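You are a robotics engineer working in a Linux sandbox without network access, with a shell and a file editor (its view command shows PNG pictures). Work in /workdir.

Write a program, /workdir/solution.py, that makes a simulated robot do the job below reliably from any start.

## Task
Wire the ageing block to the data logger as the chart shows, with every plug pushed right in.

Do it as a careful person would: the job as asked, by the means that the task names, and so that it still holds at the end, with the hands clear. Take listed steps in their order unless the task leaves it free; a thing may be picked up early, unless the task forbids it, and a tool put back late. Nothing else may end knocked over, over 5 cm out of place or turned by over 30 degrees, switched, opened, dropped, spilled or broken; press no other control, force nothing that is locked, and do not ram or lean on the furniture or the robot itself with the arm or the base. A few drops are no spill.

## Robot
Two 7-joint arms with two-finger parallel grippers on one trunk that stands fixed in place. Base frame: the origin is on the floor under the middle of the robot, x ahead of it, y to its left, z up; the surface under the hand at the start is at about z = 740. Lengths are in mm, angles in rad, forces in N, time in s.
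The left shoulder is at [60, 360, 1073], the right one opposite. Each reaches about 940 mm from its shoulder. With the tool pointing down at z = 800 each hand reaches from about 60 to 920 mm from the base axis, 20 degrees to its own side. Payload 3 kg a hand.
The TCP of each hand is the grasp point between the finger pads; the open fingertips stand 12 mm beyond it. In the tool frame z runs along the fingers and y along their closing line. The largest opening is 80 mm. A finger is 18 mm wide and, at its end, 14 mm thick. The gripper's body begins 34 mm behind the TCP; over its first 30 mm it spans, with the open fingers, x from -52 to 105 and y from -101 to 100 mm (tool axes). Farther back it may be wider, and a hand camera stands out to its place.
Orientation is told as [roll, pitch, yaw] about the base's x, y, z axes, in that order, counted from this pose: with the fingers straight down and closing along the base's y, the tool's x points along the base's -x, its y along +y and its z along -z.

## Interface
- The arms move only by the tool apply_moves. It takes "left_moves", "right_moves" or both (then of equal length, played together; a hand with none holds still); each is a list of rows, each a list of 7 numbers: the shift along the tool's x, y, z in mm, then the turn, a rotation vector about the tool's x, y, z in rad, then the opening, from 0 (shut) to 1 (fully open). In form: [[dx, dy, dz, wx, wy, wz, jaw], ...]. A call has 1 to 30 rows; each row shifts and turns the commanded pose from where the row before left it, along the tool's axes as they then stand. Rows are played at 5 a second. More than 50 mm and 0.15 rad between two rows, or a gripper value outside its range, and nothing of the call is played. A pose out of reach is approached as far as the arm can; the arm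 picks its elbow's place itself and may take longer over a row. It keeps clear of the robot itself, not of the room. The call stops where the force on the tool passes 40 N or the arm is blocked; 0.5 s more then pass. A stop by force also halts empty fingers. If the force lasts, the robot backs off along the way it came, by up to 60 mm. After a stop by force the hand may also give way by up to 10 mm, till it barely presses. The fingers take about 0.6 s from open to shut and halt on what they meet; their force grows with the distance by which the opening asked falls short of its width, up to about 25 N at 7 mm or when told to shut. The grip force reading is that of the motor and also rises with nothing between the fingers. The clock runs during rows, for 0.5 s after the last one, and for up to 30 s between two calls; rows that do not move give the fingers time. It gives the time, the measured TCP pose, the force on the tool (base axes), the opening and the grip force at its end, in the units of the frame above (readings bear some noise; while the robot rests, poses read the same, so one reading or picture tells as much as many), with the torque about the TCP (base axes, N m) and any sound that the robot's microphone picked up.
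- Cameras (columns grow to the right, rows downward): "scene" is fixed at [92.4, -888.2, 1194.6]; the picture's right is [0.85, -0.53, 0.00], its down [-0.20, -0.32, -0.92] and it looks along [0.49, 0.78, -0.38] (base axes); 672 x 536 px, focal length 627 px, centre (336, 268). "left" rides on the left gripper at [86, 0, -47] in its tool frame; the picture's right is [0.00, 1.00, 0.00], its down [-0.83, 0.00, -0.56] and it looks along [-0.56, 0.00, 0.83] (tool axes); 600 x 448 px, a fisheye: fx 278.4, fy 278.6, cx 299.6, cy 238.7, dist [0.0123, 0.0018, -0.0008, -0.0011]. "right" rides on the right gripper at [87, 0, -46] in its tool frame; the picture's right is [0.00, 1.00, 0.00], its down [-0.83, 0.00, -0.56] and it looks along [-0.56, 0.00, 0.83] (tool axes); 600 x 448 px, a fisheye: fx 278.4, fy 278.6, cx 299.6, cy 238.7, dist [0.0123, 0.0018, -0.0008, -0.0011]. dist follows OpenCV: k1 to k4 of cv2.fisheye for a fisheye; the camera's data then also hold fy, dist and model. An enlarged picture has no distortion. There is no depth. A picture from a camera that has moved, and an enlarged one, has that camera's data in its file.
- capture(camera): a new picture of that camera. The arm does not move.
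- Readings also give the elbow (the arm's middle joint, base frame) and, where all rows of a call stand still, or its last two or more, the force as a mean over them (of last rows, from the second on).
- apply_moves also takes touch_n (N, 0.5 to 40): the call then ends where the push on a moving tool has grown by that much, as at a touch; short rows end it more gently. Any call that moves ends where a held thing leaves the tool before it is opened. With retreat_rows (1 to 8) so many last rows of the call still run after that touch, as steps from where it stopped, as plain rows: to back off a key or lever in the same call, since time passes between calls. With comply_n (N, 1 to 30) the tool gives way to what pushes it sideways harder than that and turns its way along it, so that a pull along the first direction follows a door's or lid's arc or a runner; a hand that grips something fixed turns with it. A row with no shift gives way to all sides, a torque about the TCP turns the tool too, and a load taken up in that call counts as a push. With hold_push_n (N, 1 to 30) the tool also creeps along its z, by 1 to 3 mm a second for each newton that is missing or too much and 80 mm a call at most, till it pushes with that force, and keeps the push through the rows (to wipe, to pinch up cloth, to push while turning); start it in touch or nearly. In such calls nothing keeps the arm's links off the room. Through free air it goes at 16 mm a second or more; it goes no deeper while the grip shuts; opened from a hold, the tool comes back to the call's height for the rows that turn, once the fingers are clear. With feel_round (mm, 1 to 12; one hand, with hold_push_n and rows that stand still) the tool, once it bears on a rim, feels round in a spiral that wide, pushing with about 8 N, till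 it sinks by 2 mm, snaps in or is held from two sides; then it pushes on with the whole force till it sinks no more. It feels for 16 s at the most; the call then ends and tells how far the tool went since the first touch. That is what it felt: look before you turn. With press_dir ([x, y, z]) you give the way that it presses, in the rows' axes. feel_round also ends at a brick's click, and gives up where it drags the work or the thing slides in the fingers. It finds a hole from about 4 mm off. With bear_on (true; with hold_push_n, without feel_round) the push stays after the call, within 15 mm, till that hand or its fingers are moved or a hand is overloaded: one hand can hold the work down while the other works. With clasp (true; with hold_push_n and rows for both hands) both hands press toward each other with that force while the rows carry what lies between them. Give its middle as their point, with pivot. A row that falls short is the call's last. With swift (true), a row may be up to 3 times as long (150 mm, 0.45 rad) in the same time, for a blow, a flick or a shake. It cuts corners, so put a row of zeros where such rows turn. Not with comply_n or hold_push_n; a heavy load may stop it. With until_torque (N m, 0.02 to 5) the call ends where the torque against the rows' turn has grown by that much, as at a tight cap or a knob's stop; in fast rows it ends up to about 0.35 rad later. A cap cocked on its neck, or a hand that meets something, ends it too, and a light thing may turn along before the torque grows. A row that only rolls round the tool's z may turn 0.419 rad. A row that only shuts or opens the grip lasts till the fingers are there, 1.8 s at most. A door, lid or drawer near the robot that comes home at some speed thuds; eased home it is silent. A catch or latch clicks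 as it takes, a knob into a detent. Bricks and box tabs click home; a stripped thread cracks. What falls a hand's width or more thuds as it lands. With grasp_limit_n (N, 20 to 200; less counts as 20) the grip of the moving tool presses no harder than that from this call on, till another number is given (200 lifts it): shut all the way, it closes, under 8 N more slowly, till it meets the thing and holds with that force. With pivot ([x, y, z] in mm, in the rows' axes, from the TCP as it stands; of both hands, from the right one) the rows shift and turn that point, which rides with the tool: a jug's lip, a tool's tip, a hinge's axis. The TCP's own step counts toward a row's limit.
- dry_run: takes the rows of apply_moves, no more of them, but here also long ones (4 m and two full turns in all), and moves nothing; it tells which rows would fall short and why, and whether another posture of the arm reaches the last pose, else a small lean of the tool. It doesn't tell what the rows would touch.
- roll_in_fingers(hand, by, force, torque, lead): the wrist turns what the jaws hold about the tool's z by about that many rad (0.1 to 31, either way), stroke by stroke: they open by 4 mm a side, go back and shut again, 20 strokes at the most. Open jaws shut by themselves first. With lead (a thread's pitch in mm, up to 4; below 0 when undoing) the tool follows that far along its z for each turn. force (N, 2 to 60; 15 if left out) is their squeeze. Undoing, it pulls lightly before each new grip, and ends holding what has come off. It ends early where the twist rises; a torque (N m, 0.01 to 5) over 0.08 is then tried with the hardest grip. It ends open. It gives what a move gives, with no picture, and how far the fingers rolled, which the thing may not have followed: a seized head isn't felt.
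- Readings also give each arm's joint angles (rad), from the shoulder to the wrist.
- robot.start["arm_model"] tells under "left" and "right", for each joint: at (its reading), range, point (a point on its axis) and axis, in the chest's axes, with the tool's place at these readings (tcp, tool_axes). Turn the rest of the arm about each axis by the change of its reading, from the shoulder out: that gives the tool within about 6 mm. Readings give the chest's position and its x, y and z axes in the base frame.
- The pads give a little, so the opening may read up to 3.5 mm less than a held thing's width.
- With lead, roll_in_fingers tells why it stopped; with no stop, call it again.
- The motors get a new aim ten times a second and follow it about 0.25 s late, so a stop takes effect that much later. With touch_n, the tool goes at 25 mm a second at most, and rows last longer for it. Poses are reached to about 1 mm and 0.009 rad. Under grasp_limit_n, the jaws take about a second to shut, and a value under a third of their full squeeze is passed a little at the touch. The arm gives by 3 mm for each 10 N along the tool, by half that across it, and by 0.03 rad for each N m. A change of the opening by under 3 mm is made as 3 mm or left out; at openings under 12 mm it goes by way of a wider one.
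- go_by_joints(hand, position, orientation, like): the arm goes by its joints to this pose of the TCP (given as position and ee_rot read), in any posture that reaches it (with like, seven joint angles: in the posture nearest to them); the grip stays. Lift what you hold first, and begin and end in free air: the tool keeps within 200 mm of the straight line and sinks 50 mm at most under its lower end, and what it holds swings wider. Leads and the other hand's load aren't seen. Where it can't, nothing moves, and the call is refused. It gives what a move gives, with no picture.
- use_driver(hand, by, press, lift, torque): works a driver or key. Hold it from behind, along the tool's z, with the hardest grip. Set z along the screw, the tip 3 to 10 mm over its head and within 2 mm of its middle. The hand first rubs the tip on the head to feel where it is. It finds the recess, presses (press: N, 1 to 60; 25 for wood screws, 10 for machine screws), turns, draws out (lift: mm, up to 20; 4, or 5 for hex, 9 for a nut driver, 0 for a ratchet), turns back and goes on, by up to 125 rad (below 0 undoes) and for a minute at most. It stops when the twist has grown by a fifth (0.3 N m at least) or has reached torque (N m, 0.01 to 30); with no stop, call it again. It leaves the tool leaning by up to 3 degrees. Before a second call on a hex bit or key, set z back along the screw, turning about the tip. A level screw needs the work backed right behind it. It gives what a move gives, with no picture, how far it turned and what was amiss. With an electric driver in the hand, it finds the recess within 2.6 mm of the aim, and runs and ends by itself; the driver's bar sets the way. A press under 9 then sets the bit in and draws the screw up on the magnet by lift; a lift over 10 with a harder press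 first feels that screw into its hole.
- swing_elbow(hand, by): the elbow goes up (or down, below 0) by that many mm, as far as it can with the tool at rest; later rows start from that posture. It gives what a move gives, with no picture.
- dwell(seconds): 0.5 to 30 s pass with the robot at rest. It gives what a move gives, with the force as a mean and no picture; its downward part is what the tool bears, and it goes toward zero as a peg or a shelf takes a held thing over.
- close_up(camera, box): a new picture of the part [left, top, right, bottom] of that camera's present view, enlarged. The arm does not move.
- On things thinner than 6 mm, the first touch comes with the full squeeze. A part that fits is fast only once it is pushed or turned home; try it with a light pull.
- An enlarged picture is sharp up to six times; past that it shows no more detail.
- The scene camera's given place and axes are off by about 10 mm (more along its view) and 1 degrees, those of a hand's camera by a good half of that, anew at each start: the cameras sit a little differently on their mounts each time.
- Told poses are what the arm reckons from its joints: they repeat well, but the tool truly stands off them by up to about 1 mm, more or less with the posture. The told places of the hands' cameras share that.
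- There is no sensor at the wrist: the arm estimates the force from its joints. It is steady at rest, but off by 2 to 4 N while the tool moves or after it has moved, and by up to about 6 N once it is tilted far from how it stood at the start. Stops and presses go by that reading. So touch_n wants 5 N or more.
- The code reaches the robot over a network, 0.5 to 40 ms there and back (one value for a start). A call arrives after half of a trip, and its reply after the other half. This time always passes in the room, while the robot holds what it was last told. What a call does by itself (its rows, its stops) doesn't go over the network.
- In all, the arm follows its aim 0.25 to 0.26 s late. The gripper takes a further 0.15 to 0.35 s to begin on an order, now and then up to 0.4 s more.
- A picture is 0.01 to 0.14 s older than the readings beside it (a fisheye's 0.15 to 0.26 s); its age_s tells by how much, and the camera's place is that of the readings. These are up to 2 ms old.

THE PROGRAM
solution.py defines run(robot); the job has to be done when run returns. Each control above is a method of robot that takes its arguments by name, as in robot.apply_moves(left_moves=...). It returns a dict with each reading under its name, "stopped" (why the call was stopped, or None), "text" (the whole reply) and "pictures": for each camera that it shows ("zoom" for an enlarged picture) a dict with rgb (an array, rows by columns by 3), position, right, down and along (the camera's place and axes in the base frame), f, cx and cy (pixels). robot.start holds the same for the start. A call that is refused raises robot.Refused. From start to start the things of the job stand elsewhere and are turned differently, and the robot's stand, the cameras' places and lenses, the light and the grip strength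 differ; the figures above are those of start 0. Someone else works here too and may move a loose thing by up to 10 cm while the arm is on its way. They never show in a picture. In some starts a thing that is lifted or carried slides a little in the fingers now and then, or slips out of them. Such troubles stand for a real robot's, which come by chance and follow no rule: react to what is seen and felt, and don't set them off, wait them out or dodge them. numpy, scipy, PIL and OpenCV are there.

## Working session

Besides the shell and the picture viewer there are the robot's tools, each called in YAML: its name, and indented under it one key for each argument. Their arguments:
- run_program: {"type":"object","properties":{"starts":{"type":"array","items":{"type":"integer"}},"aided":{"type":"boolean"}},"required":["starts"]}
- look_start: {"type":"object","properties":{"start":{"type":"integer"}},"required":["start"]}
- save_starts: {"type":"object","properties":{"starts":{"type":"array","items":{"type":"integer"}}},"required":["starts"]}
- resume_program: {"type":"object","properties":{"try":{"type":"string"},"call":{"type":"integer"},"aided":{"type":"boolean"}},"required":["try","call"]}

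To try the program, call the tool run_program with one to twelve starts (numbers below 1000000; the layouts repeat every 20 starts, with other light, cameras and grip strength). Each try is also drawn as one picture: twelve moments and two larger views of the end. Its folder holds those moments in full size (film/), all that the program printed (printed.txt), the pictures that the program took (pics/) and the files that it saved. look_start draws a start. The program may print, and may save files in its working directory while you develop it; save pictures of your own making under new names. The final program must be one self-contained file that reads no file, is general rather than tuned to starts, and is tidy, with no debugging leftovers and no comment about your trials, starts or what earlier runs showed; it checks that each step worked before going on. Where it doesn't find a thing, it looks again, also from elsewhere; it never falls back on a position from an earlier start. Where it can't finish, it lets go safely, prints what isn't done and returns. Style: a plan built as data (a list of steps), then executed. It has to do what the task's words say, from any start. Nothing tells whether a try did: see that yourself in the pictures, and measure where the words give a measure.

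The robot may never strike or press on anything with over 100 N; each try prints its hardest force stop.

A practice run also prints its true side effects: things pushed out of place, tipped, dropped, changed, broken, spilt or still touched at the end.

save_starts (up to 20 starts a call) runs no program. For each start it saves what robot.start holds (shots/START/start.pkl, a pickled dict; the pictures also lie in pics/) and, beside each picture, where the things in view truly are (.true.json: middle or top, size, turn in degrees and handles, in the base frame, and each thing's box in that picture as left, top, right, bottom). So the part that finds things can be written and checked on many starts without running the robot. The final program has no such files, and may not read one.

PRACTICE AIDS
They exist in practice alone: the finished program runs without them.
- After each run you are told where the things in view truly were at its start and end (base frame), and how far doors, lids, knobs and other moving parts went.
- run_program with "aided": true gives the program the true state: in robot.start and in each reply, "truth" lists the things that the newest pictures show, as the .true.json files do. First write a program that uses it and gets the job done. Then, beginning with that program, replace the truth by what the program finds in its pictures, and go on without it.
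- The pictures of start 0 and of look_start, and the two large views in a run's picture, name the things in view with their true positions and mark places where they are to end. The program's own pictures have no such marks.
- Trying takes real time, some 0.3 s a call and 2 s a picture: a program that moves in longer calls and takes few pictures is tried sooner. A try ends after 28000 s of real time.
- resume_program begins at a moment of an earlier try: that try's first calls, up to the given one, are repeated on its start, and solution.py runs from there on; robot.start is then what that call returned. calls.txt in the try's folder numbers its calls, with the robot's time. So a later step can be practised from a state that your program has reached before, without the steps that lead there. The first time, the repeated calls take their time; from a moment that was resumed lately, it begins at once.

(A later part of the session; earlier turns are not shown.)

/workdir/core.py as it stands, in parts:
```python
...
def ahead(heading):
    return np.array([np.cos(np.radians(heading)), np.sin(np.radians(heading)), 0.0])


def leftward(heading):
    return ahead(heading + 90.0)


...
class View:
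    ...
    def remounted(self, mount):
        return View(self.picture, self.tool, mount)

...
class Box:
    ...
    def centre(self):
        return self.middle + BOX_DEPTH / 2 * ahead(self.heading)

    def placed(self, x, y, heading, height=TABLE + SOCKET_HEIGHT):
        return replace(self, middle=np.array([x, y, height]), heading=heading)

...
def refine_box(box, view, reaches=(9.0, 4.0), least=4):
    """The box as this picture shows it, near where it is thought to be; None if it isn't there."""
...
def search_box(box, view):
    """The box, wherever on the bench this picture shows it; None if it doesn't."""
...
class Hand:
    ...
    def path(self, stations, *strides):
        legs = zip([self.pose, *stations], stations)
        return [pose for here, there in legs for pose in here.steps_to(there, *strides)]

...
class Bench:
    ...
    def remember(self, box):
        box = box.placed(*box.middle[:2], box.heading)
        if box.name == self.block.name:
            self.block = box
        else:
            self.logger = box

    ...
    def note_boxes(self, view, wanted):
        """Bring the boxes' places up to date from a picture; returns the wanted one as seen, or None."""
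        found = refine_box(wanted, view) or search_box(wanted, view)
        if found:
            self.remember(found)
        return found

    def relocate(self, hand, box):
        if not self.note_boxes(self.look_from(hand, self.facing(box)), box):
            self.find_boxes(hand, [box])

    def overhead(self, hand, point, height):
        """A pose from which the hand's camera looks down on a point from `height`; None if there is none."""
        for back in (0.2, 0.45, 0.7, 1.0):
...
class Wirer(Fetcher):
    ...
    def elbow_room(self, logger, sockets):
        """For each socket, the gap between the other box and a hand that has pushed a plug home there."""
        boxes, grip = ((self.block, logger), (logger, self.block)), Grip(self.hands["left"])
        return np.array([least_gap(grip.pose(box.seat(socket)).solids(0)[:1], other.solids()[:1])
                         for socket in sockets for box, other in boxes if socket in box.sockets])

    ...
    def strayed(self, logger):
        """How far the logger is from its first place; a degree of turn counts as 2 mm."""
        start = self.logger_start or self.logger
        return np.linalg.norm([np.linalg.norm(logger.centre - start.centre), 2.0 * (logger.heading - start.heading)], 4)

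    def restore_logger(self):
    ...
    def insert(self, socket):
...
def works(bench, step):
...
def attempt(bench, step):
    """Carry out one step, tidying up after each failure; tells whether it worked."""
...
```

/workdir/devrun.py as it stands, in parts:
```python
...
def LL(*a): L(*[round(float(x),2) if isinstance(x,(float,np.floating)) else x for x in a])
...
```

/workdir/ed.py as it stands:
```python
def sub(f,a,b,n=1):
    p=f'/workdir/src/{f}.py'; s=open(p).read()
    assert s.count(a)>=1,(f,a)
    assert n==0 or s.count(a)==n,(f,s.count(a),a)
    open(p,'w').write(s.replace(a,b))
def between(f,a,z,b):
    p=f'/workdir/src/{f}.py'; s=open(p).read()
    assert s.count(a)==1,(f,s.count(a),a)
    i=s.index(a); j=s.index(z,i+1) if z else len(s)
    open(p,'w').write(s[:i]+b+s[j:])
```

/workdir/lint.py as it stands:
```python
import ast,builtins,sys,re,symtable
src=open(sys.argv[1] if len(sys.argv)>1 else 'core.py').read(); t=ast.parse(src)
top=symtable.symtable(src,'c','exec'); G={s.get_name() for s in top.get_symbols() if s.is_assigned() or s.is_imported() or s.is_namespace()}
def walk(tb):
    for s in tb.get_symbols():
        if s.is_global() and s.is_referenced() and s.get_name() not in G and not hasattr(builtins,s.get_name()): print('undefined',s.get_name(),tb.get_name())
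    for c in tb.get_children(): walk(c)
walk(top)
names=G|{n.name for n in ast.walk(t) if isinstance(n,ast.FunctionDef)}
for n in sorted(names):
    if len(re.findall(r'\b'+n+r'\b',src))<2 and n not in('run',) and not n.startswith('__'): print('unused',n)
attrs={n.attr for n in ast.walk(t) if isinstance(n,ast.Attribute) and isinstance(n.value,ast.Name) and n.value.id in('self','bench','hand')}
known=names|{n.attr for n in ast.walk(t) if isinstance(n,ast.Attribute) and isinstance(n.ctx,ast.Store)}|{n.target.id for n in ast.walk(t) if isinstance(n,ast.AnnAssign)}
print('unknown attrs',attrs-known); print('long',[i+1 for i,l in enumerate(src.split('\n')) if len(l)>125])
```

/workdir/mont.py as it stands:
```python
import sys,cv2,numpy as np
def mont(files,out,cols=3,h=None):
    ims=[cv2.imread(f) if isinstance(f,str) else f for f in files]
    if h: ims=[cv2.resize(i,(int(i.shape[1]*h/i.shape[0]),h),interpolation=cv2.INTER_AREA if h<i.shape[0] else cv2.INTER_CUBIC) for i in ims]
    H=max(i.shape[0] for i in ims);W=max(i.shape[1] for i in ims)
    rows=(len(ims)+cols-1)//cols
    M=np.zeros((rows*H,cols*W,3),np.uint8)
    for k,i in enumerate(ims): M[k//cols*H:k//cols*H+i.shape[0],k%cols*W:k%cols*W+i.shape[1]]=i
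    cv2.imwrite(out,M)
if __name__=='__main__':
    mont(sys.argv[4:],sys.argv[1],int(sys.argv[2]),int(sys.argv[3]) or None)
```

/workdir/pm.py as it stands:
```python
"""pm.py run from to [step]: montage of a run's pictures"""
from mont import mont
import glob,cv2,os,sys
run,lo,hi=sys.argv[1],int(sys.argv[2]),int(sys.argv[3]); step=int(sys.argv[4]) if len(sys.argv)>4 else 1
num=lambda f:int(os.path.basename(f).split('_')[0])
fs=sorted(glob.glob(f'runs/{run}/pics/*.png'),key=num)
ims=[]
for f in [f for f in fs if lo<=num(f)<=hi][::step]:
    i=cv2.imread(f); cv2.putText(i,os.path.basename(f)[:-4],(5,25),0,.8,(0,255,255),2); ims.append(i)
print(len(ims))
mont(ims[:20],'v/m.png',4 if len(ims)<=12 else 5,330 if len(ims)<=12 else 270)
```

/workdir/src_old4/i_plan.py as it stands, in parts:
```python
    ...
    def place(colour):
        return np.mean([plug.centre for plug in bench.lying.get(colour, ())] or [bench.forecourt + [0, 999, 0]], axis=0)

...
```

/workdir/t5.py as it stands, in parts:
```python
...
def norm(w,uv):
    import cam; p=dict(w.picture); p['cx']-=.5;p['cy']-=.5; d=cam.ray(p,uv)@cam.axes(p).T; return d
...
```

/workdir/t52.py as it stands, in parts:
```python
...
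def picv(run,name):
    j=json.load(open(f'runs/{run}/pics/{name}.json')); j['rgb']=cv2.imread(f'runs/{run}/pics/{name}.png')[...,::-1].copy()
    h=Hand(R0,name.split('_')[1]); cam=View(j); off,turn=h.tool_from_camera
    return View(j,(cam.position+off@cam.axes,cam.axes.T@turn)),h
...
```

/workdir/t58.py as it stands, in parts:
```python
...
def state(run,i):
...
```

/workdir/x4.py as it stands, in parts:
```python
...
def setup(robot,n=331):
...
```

```bash
cd /workdir && python - <<'EOF'
from ed import *
sub('src/f_bench.py','''        """Bring the boxes' places up to date from a picture; returns the wanted one as seen, or None."""
        found = refine_box(wanted, view) or search_box(wanted, view)
        if found:
            self.remember(found)
        return found
''','''        """Bring the boxes' places up to date from a picture; returns the wanted one as seen, or None.

        The other box is seen less well, so it is only noted if a taut cord has dragged it clearly off its place.
        """
        other, = (box for box in self.boxes if box.name != wanted.name)
        found, beside = (refine_box(box, view) or search_box(box, view) for box in (wanted, other))
        if found:
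            self.remember(found)
        if beside and beside.distance(other) > 7:
            self.remember(beside)
        return found
''')
sub('src/b_boxes.py','''    def placed(self, x, y, heading''','''    def distance(self, before):
        """How far it is from where it stood before; a degree of turn counts as 2 mm."""
        return np.linalg.norm([np.linalg.norm(self.centre - before.centre), 2.0 * (self.heading - before.heading)], 4)

    def placed(self, x, y, heading''')
sub('src/h_wiring.py','''        """How far the logger is from its first place; a degree of turn counts as 2 mm."""
        start = self.logger_start or self.logger
        return np.linalg.norm([np.linalg.norm(logger.centre - start.centre), 2.0 * (logger.heading - start.heading)], 4)
''','''        """How far the logger is from its first place."""
        return logger.distance(self.logger_start or self.logger)
''')
EOF
python -c "import dv" && python lint.py; grep -n "note_boxes" core.py; nproc
cat > t65.py <<'EOF'
from t58 import *
import sys
run=sys.argv[1]; b=state(run,int(run.split('start')[1])%20); out=[]; n=0
for f in sorted(glob.glob(f'runs/{run}/pics/*t.png'),key=lambda f:int(os.path.basename(f).split('_')[0])):
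    name=os.path.basename(f)[:-4]
    if int(name.split('_')[0])<40: continue
    v,h=picv(run,name); v=v.remounted(b.hands[h.name].mount); p,A=v.tool
    if not(120<p[2]-740<185 and A[0,2]>-.05 and -300<p[1]<300): continue
    w=min(b.boxes,key=lambda x:abs((p-x.middle)@leftward(x.heading)))
    if not -160<(p-w.middle)@ahead(w.heading)<-30 or abs((p-w.middle)@leftward(w.heading))>135: continue
    o,=[x for x in b.boxes if x.name!=w.name]; n+=1
    b.note_boxes(v,w)
    o2,=[x for x in b.boxes if x.name!=w.name]
    if o2.distance(o)>.01: out.append(f'  {name} {o.name[:6]} {o.centre[:2].round()} {o.heading:.1f} -> {o2.centre[:2].round()} {o2.heading:.1f}')
print(run,n,'pics; end',[(x.centre[:2].round().tolist(),round(float(x.heading),1)) for x in b.boxes],*out,sep='\n' if 0 else ' ')
EOF
time (ls -d runs/061_start* runs/058_start* | xargs -n1 basename | OMP_NUM_THREADS=1 xargs -P 8 -n1 python t65.py)
```

```text
unknown attrs set()
long []
1139:    def note_boxes(self, view, wanted):
1147:        if not self.note_boxes(self.look_from(hand, self.facing(box)), box):
1839:            if self.note_boxes(hand.look(), box):
1914:        if not self.note_boxes(view, box):
2Traceback (most recent call last):
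  File "<stdin>", line 2, in <module>
  File "/workdir/ed.py", line 2, in sub
    p=f'/workdir/src/{f}.py'; s=open(p).read()
                                ~~~~^^^
FileNotFoundError: [Errno 2] No such file or directory: '/workdir/src/src/f_bench.py.py'
Traceback (most recent call last):
  File "/workdir/t65.py", line 14, in <module>
    if o2.distance(o)>.01: out.append(f'  {name} {o.name[:6]} {o.centre[:2].round()} {o.heading:.1f} -> {o2.centre[:2].round()} {o2.heading:.1f}')
       ^^^^^^^^^^^
AttributeError: 'Box' object has no attribute 'distance'
Traceback (most recent call last):
  File "/workdir/t65.py", line 14, in <module>
    if o2.distance(o)>.01: out.append(f'  {name} {o.name[:6]} {o.centre[:2].round()} {o.heading:.1f} -> {o2.centre[:2].round()} {o2.heading:.1f}')
       ^^^^^^^^^^^
AttributeError: 'Box' object has no attribute 'distance'
Traceback (most recent call last):
  File "/workdir/t65.py", line 14, in <module>
    if o2.distance(o)>.01: out.append(f'  {name} {o.name[:6]} {o.centre[:2].round()} {o.heading:.1f} -> {o2.centre[:2].round()} {o2.heading:.1f}')
       ^^^^^^^^^^^
AttributeError: 'Box' object has no attribute 'distance'
Traceback (most recent call last):
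  File "/workdir/t65.py", line 14, in <module>
    if o2.distance(o)>.01: out.append(f'  {name} {o.name[:6]} {o.centre[:2].round()} {o.heading:.1f} -> {o2.centre[:2].round()} {o2.heading:.1f}')
       ^^^^^^^^^^^
AttributeError: 'Box' object has no attribute 'distance'
Traceback (most recent call last):
  File "/workdir/t65.py", line 14, in <module>
    if o2.distance(o)>.01: out.append(f'  {name} {o.name[:6]} {o.centre[:2].round()} {o.heading:.1f} -> {o2.centre[:2].round()} {o2.heading:.1f}')
       ^^^^^^^^^^^
AttributeError: 'Box' object has no attribute 'distance'
Traceback (most recent call last):
Traceback (most recent call last):
  File "/workdir/t65.py", line 14, in <module>
    if o2.distance(o)>.01: out.append(f'  {name} {o.name[:6]} {o.centre[:2].round()} {o.heading:.1f} -> {o2.centre[:2].round()} {o2.heading:.1f}')
       ^^^^^^^^^^^
AttributeError: 'Box' object has no attribute 'distance'
  File "/workdir/t65.py", line 14, in <module>
    if o2.distance(o)>.01: out.append(f'  {name} {o.name[:6]} {o.centre[:2].round()} {o.heading:.1f} -> {o2.centre[:2].round()} {o2.heading:.1f}')
       ^^^^^^^^^^^
AttributeError: 'Box' object has no attribute 'distance'
Traceback (most recent call last):
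  File "/workdir/t65.py", line 14, in <module>
    if o2.distance(o)>.01: out.append(f'  {name} {o.name[:6]} {o.centre[:2].round()} {o.heading:.1f} -> {o2.centre[:2].round()} {o2.heading:.1f}')
       ^^^^^^^^^^^
AttributeError: 'Box' object has no attribute 'distance'
Traceback (most recent call last):
  File "/workdir/t65.py", line 14, in <module>
    if o2.distance(o)>.01: out.append(f'  {name} {o.name[:6]} {o.centre[:2].round()} {o.heading:.1f} -> {o2.centre[:2].round()} {o2.heading:.1f}')
       ^^^^^^^^^^^
AttributeError: 'Box' object has no attribute 'distance'
Traceback (most recent call last):
  File "/workdir/t65.py", line 3, in <module>
    run=sys.argv[1]; b=state(run,int(run.split('start')[1])%20); out=[]; n=0
                       ~~~~~^^^^^^^^^^^^^^^^^^^^^^^^^^^^^^^^^^^
  File "/workdir/t58.py", line 13, in state
    h.mount,boxes,err=fit_mount(pv,pads,[(v,[sightings(x,v,reach) for x in boxes]) for v in V],boxes)
                                             ~~~~~~~~~^^^^^^^^^^^
  File "/workdir/core.py", line 302, in sightings
    for label, rise, pattern in box.marks():
                                ^^^^^^^^^
AttributeError: 'NoneType' object has no attribute 'marks'
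Traceback (most recent call last):
  File "/workdir/t65.py", line 14, in <module>
    if o2.distance(o)>.01: out.append(f'  {name} {o.name[:6]} {o.centre[:2].round()} {o.heading:.1f} -> {o2.centre[:2].round()} {o2.heading:.1f}')
       ^^^^^^^^^^^
AttributeError: 'Box' object has no attribute 'distance'
Traceback (most recent call last):
  File "/workdir/t65.py", line 14, in <module>
    if o2.distance(o)>.01: out.append(f'  {name} {o.name[:6]} {o.centre[:2].round()} {o.heading:.1f} -> {o2.centre[:2].round()} {o2.heading:.1f}')
       ^^^^^^^^^^^
AttributeError: 'Box' object has no attribute 'distance'
Traceback (most recent call last):
  File "/workdir/t65.py", line 14, in <module>
    if o2.distance(o)>.01: out.append(f'  {name} {o.name[:6]} {o.centre[:2].round()} {o.heading:.1f} -> {o2.centre[:2].round()} {o2.heading:.1f}')
       ^^^^^^^^^^^
AttributeError: 'Box' object has no attribute 'distance'
Traceback (most recent call last):
  File "/workdir/t65.py", line 14, in <module>
    if o2.distance(o)>.01: out.append(f'  {name} {o.name[:6]} {o.centre[:2].round()} {o.heading:.1f} -> {o2.centre[:2].round()} {o2.heading:.1f}')
       ^^^^^^^^^^^
AttributeError: 'Box' object has no attribute 'distance'
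Traceback (most recent call last):
  File "/workdir/t65.py", line 14, in <module>
    if o2.distance(o)>.01: out.append(f'  {name} {o.name[:6]} {o.centre[:2].round()} {o.heading:.1f} -> {o2.centre[:2].round()} {o2.heading:.1f}')
       ^^^^^^^^^^^
AttributeError: 'Box' object has no attribute 'distance'
Traceback (most recent call last):
  File "/workdir/t65.py", line 14, in <module>
    if o2.distance(o)>.01: out.append(f'  {name} {o.name[:6]} {o.centre[:2].round()} {o.heading:.1f} -> {o2.centre[:2].round()} {o2.heading:.1f}')
       ^^^^^^^^^^^
AttributeError: 'Box' object has no attribute 'distance'
Traceback (most recent call last):
  File "/workdir/t65.py", line 14, in <module>
    if o2.distance(o)>.01: out.append(f'  {name} {o.name[:6]} {o.centre[:2].round()} {o.heading:.1f} -> {o2.centre[:2].round()} {o2.heading:.1f}')
       ^^^^^^^^^^^
AttributeError: 'Box' object has no attribute 'distance'
Traceback (most recent call last):
  File "/workdir/t65.py", line 14, in <module>
    if o2.distance(o)>.01: out.append(f'  {name} {o.name[:6]} {o.centre[:2].round()} {o.heading:.1f} -> {o2.centre[:2].round()} {o2.heading:.1f}')
       ^^^^^^^^^^^
AttributeError: 'Box' object has no attribute 'distance'
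Traceback (most recent call last):
  File "/workdir/t65.py", line 14, in <module>
    if o2.distance(o)>.01: out.append(f'  {name} {o.name[:6]} {o.centre[:2].round()} {o.heading:.1f} -> {o2.centre[:2].round()} {o2.heading:.1f}')
       ^^^^^^^^^^^
AttributeError: 'Box' object has no attribute 'distance'
Traceback (most recent call last):
  File "/workdir/t65.py", line 14, in <module>
    if o2.distance(o)>.01: out.append(f'  {name} {o.name[:6]} {o.centre[:2].round()} {o.heading:.1f} -> {o2.centre[:2].round()} {o2.heading:.1f}')
       ^^^^^^^^^^^
AttributeError: 'Box' object has no attribute 'distance'
Traceback (most recent call last):
  File "/workdir/t65.py", line 14, in <module>
    if o2.distance(o)>.01: out.append(f'  {name} {o.name[:6]} {o.centre[:2].round()} {o.heading:.1f} -> {o2.centre[:2].round()} {o2.heading:.1f}')
       ^^^^^^^^^^^
AttributeError: 'Box' object has no attribute 'distance'
Traceback (most recent call last):
  File "/workdir/t65.py", line 14, in <module>
    if o2.distance(o)>.01: out.append(f'  {name} {o.name[:6]} {o.centre[:2].round()} {o.heading:.1f} -> {o2.centre[:2].round()} {o2.heading:.1f}')
       ^^^^^^^^^^^
AttributeError: 'Box' object has no attribute 'distance'
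Traceback (most recent call last):
  File "/workdir/t65.py", line 14, in <module>
    if o2.distance(o)>.01: out.append(f'  {name} {o.name[:6]} {o.centre[:2].round()} {o.heading:.1f} -> {o2.centre[:2].round()} {o2.heading:.1f}')
       ^^^^^^^^^^^
AttributeError: 'Box' object has no attribute 'distance'
Traceback (most recent call last):
  File "/workdir/t65.py", line 14, in <module>
    if o2.distance(o)>.01: out.append(f'  {name} {o.name[:6]} {o.centre[:2].round()} {o.heading:.1f} -> {o2.centre[:2].round()} {o2.heading:.1f}')
       ^^^^^^^^^^^
AttributeError: 'Box' object has no attribute 'distance'

real	1m9.881s
user	2m15.479s
sys	0m3.260s
```

```bash
cd /workdir && python pm.py 061_start331 344 358; sed -n '/def haul/,/def lay_down/p' core.py; sed -n '/def pick/,/def haul/p' core.py
```

```text
4
    def haul(self, start, end):
        """The stations that take a held plug from one pose to over another, round the front of the boxes."""
        start, end = start.at(CARRY_HEIGHT), end.at(CARRY_HEIGHT)
        lane = min(box.middle[0] for box in self.boxes) - 130
        back, over = (pose.shifted([min(0.0, lane - pose.position[0]), 0, 0]) for pose in (start, end))
        for route in ([start, end], [start, back, end]):
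            poses = [pose for here, there in zip(route, route[1:]) for pose in here.steps_to(there, 20)]
            if self.clearance([pose.shifted(25 * (ahead(pose.yaw) - UP)) for pose in poses], PLUG_WIDTH) > 5:
                return route
        return [start, back, over, end]

    def carry(self, place):
        """Bring the held plug to over a place."""
        grip, plug = self.held
        if grip.on(place) is None:
            raise Trouble(f"the {grip.hand.name} hand does not reach where the {plug.colour} plug is to go")
        grip.hand.move(*self.haul(grip.hand.pose, grip.on(place)), stride=25, settle=2)
        if grip.hand.width < PLUG_HEIGHT - 3:
            raise Trouble(f"the {plug.colour} plug has left the fingers")

    @staticmethod
    def lay_down(hand, pose):
    def pick(self, grip, plug, litter):
        """Look at the plug once more from just above it, then take it.

        A twisted cord can keep a plug on one edge; where no cord lies beside it, it is taken across its corners.
        """
        hand = grip.hand
        view = self.look_from(hand, grip.on(plug).shifted(HOVER * UP), opening=grip.opening)
        seen, contrast = fit_plug(view, likeness(view.rgb / hand.shade, plug.colour), plug, (3, 3, 0, 5, 0))
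        pose = grip.on(seen)
        self.snags.append(plug.centre)
        if contrast < 0.15 or pose is None:
            raise Trouble(f"the {plug.colour} plug is no longer where it was seen")
        hand.move(pose.shifted(25 * UP), stride=15)
        hand.feel(pose, stride=5, touch_n=7, settle=1)
        if hand.tool[0][2] > pose.position[2] + 3.5:
            raise Trouble(f"the fingers met something above the {plug.colour} plug")
        hand.set_opening(0)
        width = hand.width
        cornered = litter < GRIP_LITTER and PLUG_WIDTH < width < PLUG_WIDTH + 4
        if width > PLUG_HEIGHT - 2 if grip.skew else holds_plug(hand, plug.on_side):
            self.snags.pop()
        elif plug.on_side or not cornered:
            if (cornered or holds_plug(hand, not plug.on_side)) and not self.felt:
                self.felt = seen.lying(not plug.on_side)
                self.snags.pop()
            hand.set_opening(max(GRIP_OPENING, width + 4))
            raise Trouble(f"the fingers shut to {width:.0f} mm, not as on the {plug.colour} plug that was seen")
        self.held, self.felt = (grip.squared, seen), None
        self.lying[plug.colour] = [other for other in self.lying[plug.colour]
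                                   if np.linalg.norm(other.centre - plug.centre) > 15]
        if grip.skew:   # the wall may have kept it from turning
            hand.move(pose.shifted(2 * UP - 12 * ahead(pose.yaw)), stride=6, settle=1)

    def haul(self, start, end):
```

```bash
cd /workdir && python - <<'EOF'
from ed import *
sub('f_bench','''        """Bring the boxes' places up to date from a picture; returns the wanted one as seen, or None."""
        found = refine_box(wanted, view) or search_box(wanted, view)
        if found:
            self.remember(found)
        return found
''','''        """Bring the boxes' places up to date from a picture; returns the wanted one as seen, or None.

        The other box is seen less well, so it is only noted if a taut cord has dragged it clearly off its place.
        """
        other, = (box for box in self.boxes if box.name != wanted.name)
        found, beside = (refine_box(box, view) or search_box(box, view) for box in (wanted, other))
        if found:
            self.remember(found)
        if beside and beside.distance(other) > 7:
            self.remember(beside)
        return found
''')
sub('b_boxes','''    def placed(self, x, y, heading''','''    def distance(self, before):
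        """How far it is from where it stood before; a degree of turn counts as 2 mm."""
        return np.linalg.norm([np.linalg.norm(self.centre - before.centre), 2.0 * (self.heading - before.heading)], 4)

    def placed(self, x, y, heading''')
sub('h_wiring','''        """How far the logger is from its first place; a degree of turn counts as 2 mm."""
        start = self.logger_start or self.logger
        return np.linalg.norm([np.linalg.norm(logger.centre - start.centre), 2.0 * (logger.heading - start.heading)], 4)
''','''        """How far the logger is from its first place."""
        return logger.distance(self.logger_start or self.logger)
''')
EOF
python -c "import dv" && python lint.py && time python t65.py 061_start331 2>&1 | tail -5
```

```text
unknown attrs set()
long []
061_start331 62 pics; end [([769.0, 80.0], 15.4), ([860.0, -153.0], 7.3)]   357_right ageing [771.  95.] -1.5 -> [767.  82.] 12.4
real	0m40.369s
user	0m40.434s
sys	0m0.068s
```

View /workdir/v/m.png

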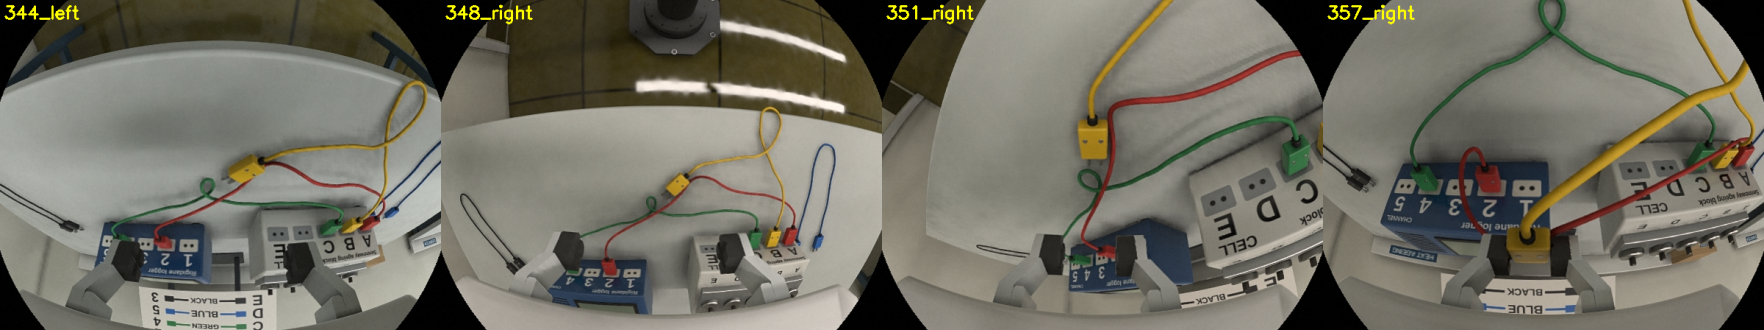

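```bash
cd /workdir
(for r in 061_start322 061_start323 061_start329 061_start330 061_start335 061_start337 061_start338 061_start327 058_start220 058_start225 058_start226 058_start233; do echo $r; done | OMP_NUM_THREADS=1 xargs -P 2 -n1 python t65.py > t65.out 2>&1 &) 
cat > x5.py <<'EOF'
from x4 import *
def go(robot):
    r,b,h=setup(robot); LIMIT[0]=520
    b.goes=0
    try:
        try: b.insert('1')
        except Trouble as t: LL('trouble',str(t))
        LL('block',b.block.centre,b.block.heading,'room',b.elbow_room(b.logger,'1'))
        if b.held: works(b,('recover',))
        LL(attempt(b,('connect','yellow','1')))
        LL('logger',b.logger.centre,b.logger.heading,'room',b.elbow_room(b.logger,'1'))
    except Halt: pass
    print('end')
EOF
cat > solution.py <<'EOF'
import sys; sys.path.insert(0,'/workdir')
from x5 import go
def run(robot): go(robot)
EOF
python -c "import x5" && echo ok
```

```text
ok
```

resume_program:
  try: "061_start331"
  call: 332

```text
start 331: the program ran to its end; ended at 713 s after 62 calls; force stops 0; side effects: none; picture: runs/063_start331/film.png
truly, at the start (base frame, mm): red lead middle [533.0, -304.0, 742.0]; red plug middle [664.0, -251.0, 746.0], turned -78.0 degrees; red plug middle [674.0, -300.0, 746.0], turned -78.0 degrees; yellow lead middle [763.0, 317.0, 743.0]; yellow plug middle [906.0, 301.0, 746.0], turned -102.0 degrees; yellow plug middle [886.0, 254.0, 746.0], turned -104.0 degrees; green lead middle [625.0, -10.0, 742.0]; green plug middle [670.0, -144.0, 746.0], turned -172.0 degrees; green plug middle [620.0, -151.0, 746.0], turned -172.0 degrees; blue lead middle [626.0, 270.0, 742.0]; blue plug middle [761.0, 314.0, 746.0], turned -84.0 degrees; blue plug middle [766.0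, 264.0, 746.0], turned -83.0 degrees; black lead middle [731.0, -522.0, 742.0]; black plug middle [832.0, -424.0, 746.0], turned -56.0 degrees; black plug middle [860.0, -466.0, 746.0], turned -56.0 degrees; ageing block middle [770.0, 96.0, 800.0], turned -92.0 degrees
truly, at the end (base frame, mm): red lead middle [638.0, -49.0, 778.0]; red plug middle [762.0, -184.0, 785.0], turned -83.0 degrees; red plug middle [675.0, 143.0, 785.0], turned -74.0 degrees; yellow lead middle [632.0, -43.0, 777.0]; yellow plug middle [685.0, 105.0, 785.0], turned 103.0 degrees; yellow plug middle [758.0, -144.0, 785.0], turned 97.0 degrees; green lead middle [659.0, -114.0, 763.0]; green plug middle [772.0, -263.0, 785.0], turned -84.0 degrees; green plug middle [694.0, 66.0, 785.0], turned -77.0 degrees; blue lead middle [625.0, 266.0, 742.0]; blue plug middle [761.0, 314.0, 746.0], turned -83.0 degrees; blue plug middle [766.0, 240.0, 746.0], turned -87.0 degrees; black lead middle [731.0, -522.0, 742.0]; black plug middle [832.0, -424.0, 746.0], turned -56.0 degrees; black plug middle [860.0, -466.0, 746.0], turned -56.0 degrees; data logger middle [840.0, -214.0, 790.0], turned -83.0 degrees
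end
```

```bash
cd /workdir; cp good061.py solution.py; grep -v "^#" runs/063_start331/log.txt | cut -c1-220; grep -c . runs/063_start331/log.txt; grep -n "stopped" runs/063_start331/log.txt | cut -c1-200; cut -c1-400 t65.out | tail -30
```

```text
  > offer 1 1.0
trouble the hand no longer gets to socket 1
block [767.   81.3 785. ] 12.63 room [-9.5]
  > recover
  > put_down (array([614.9, -50.5, 746.5]), 0, '')
  > nudge 
  > stroke right -90 -45 28 from [ 836.7 -193.2] 4.52 room [-9.2 23.8 43.9 38.2]
  > pick ('right', 0.0, 20.0) (array([641.3, -49.5, 746.5]), -16, '') 
  > put_down (array([ 543. , -137.2,  746.5]), 0, '')
  > pick ('right', 0.0, 20.0) (array([ 575.9, -103.3,  746.5]), -52, '') 
  > offer 1 1.0
True
logger [ 841.8 -214.3  785. ] 7.62 room [10.1]
75
43:#35 relay/pick r 6 [639.2, -49.4, 758.3] [0, -20, -16] F [-0.7, -1.0, 0.7] w 29.0 stopped in row 6 (right hand): the force on the tool changed by as much as was asked; the commanded pose now lies o
69:#58 press/feel_for_hole r 2 [742.9, -146.6, 793.6] [0, -21, 8] F [-2.4, -0.9, -0.6] w 21.5 stopped in row 2 (right hand): it sank and bears again, or is held from two sides; the commanded pose is n
Traceback (most recent call last):
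  File "/workdir/t65.py", line 3, in <module>
    run=sys.argv[1]; b=state(run,int(run.split('start')[1])%20); out=[]; n=0
                       ~~~~~^^^^^^^^^^^^^^^^^^^^^^^^^^^^^^^^^^^
  File "/workdir/t58.py", line 13, in state
    h.mount,boxes,err=fit_mount(pv,pads,[(v,[sightings(x,v,reach) for x in boxes]) for v in V],boxes)
                                             ~~~~~~~~~^^^^^^^^^^^
  File "/workdir/core.py", line 306, in sightings
    for label, rise, pattern in box.marks():
                                ^^^^^^^^^
AttributeError: 'NoneType' object has no attribute 'marks'
061_start323 20 pics; end [([691.0, 104.0], -3.8), ([681.0, -137.0], -2.6)]
061_start329 23 pics; end [([749.0, 93.0], 5.4), ([768.0, -137.0], 1.2)]
061_start330 17 pics; end [([638.0, 46.0], -4.1), ([625.0, -186.0], -2.1)]
061_start337 28 pics; end [([803.0, 208.0], 2.6), ([775.0, -58.0], -23.2)]
061_start335 35 pics; end [([764.0, 47.0], 13.2), ([750.0, -212.0], 6.2)]
061_start327 20 pics; end [([729.0, 153.0], -0.2), ([728.0, -92.0], -2.8)]
061_start338 21 pics; end [([552.0, 92.0], 2.9), ([591.0, -142.0], 11.4)]
058_start225 14 pics; end [([695.0, 150.0], -2.4), ([678.0, -94.0], -2.7)]
058_start220 21 pics; end [([653.0, 48.0], 1.2), ([670.0, -182.0], 2.9)]
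058_start233 19 pics; end [([783.0, -11.0], -2.1), ([771.0, -246.0], -4.3)]
058_start226 26 pics; end [([729.0, 146.0], 6.0), ([801.0, -108.0], 10.5)]
```

```bash
cd /workdir && python -c "import dv" && python lint.py && cp core.py solution.py && cp -r src src_064 && cp core.py cand064.py && python -c "import solution" && grep -n "open(\|pickle\|truth\|import sys" solution.py; diff good061.py solution.py | grep -c '^[<>]'
```

```text
unknown attrs set()
long []
36
```

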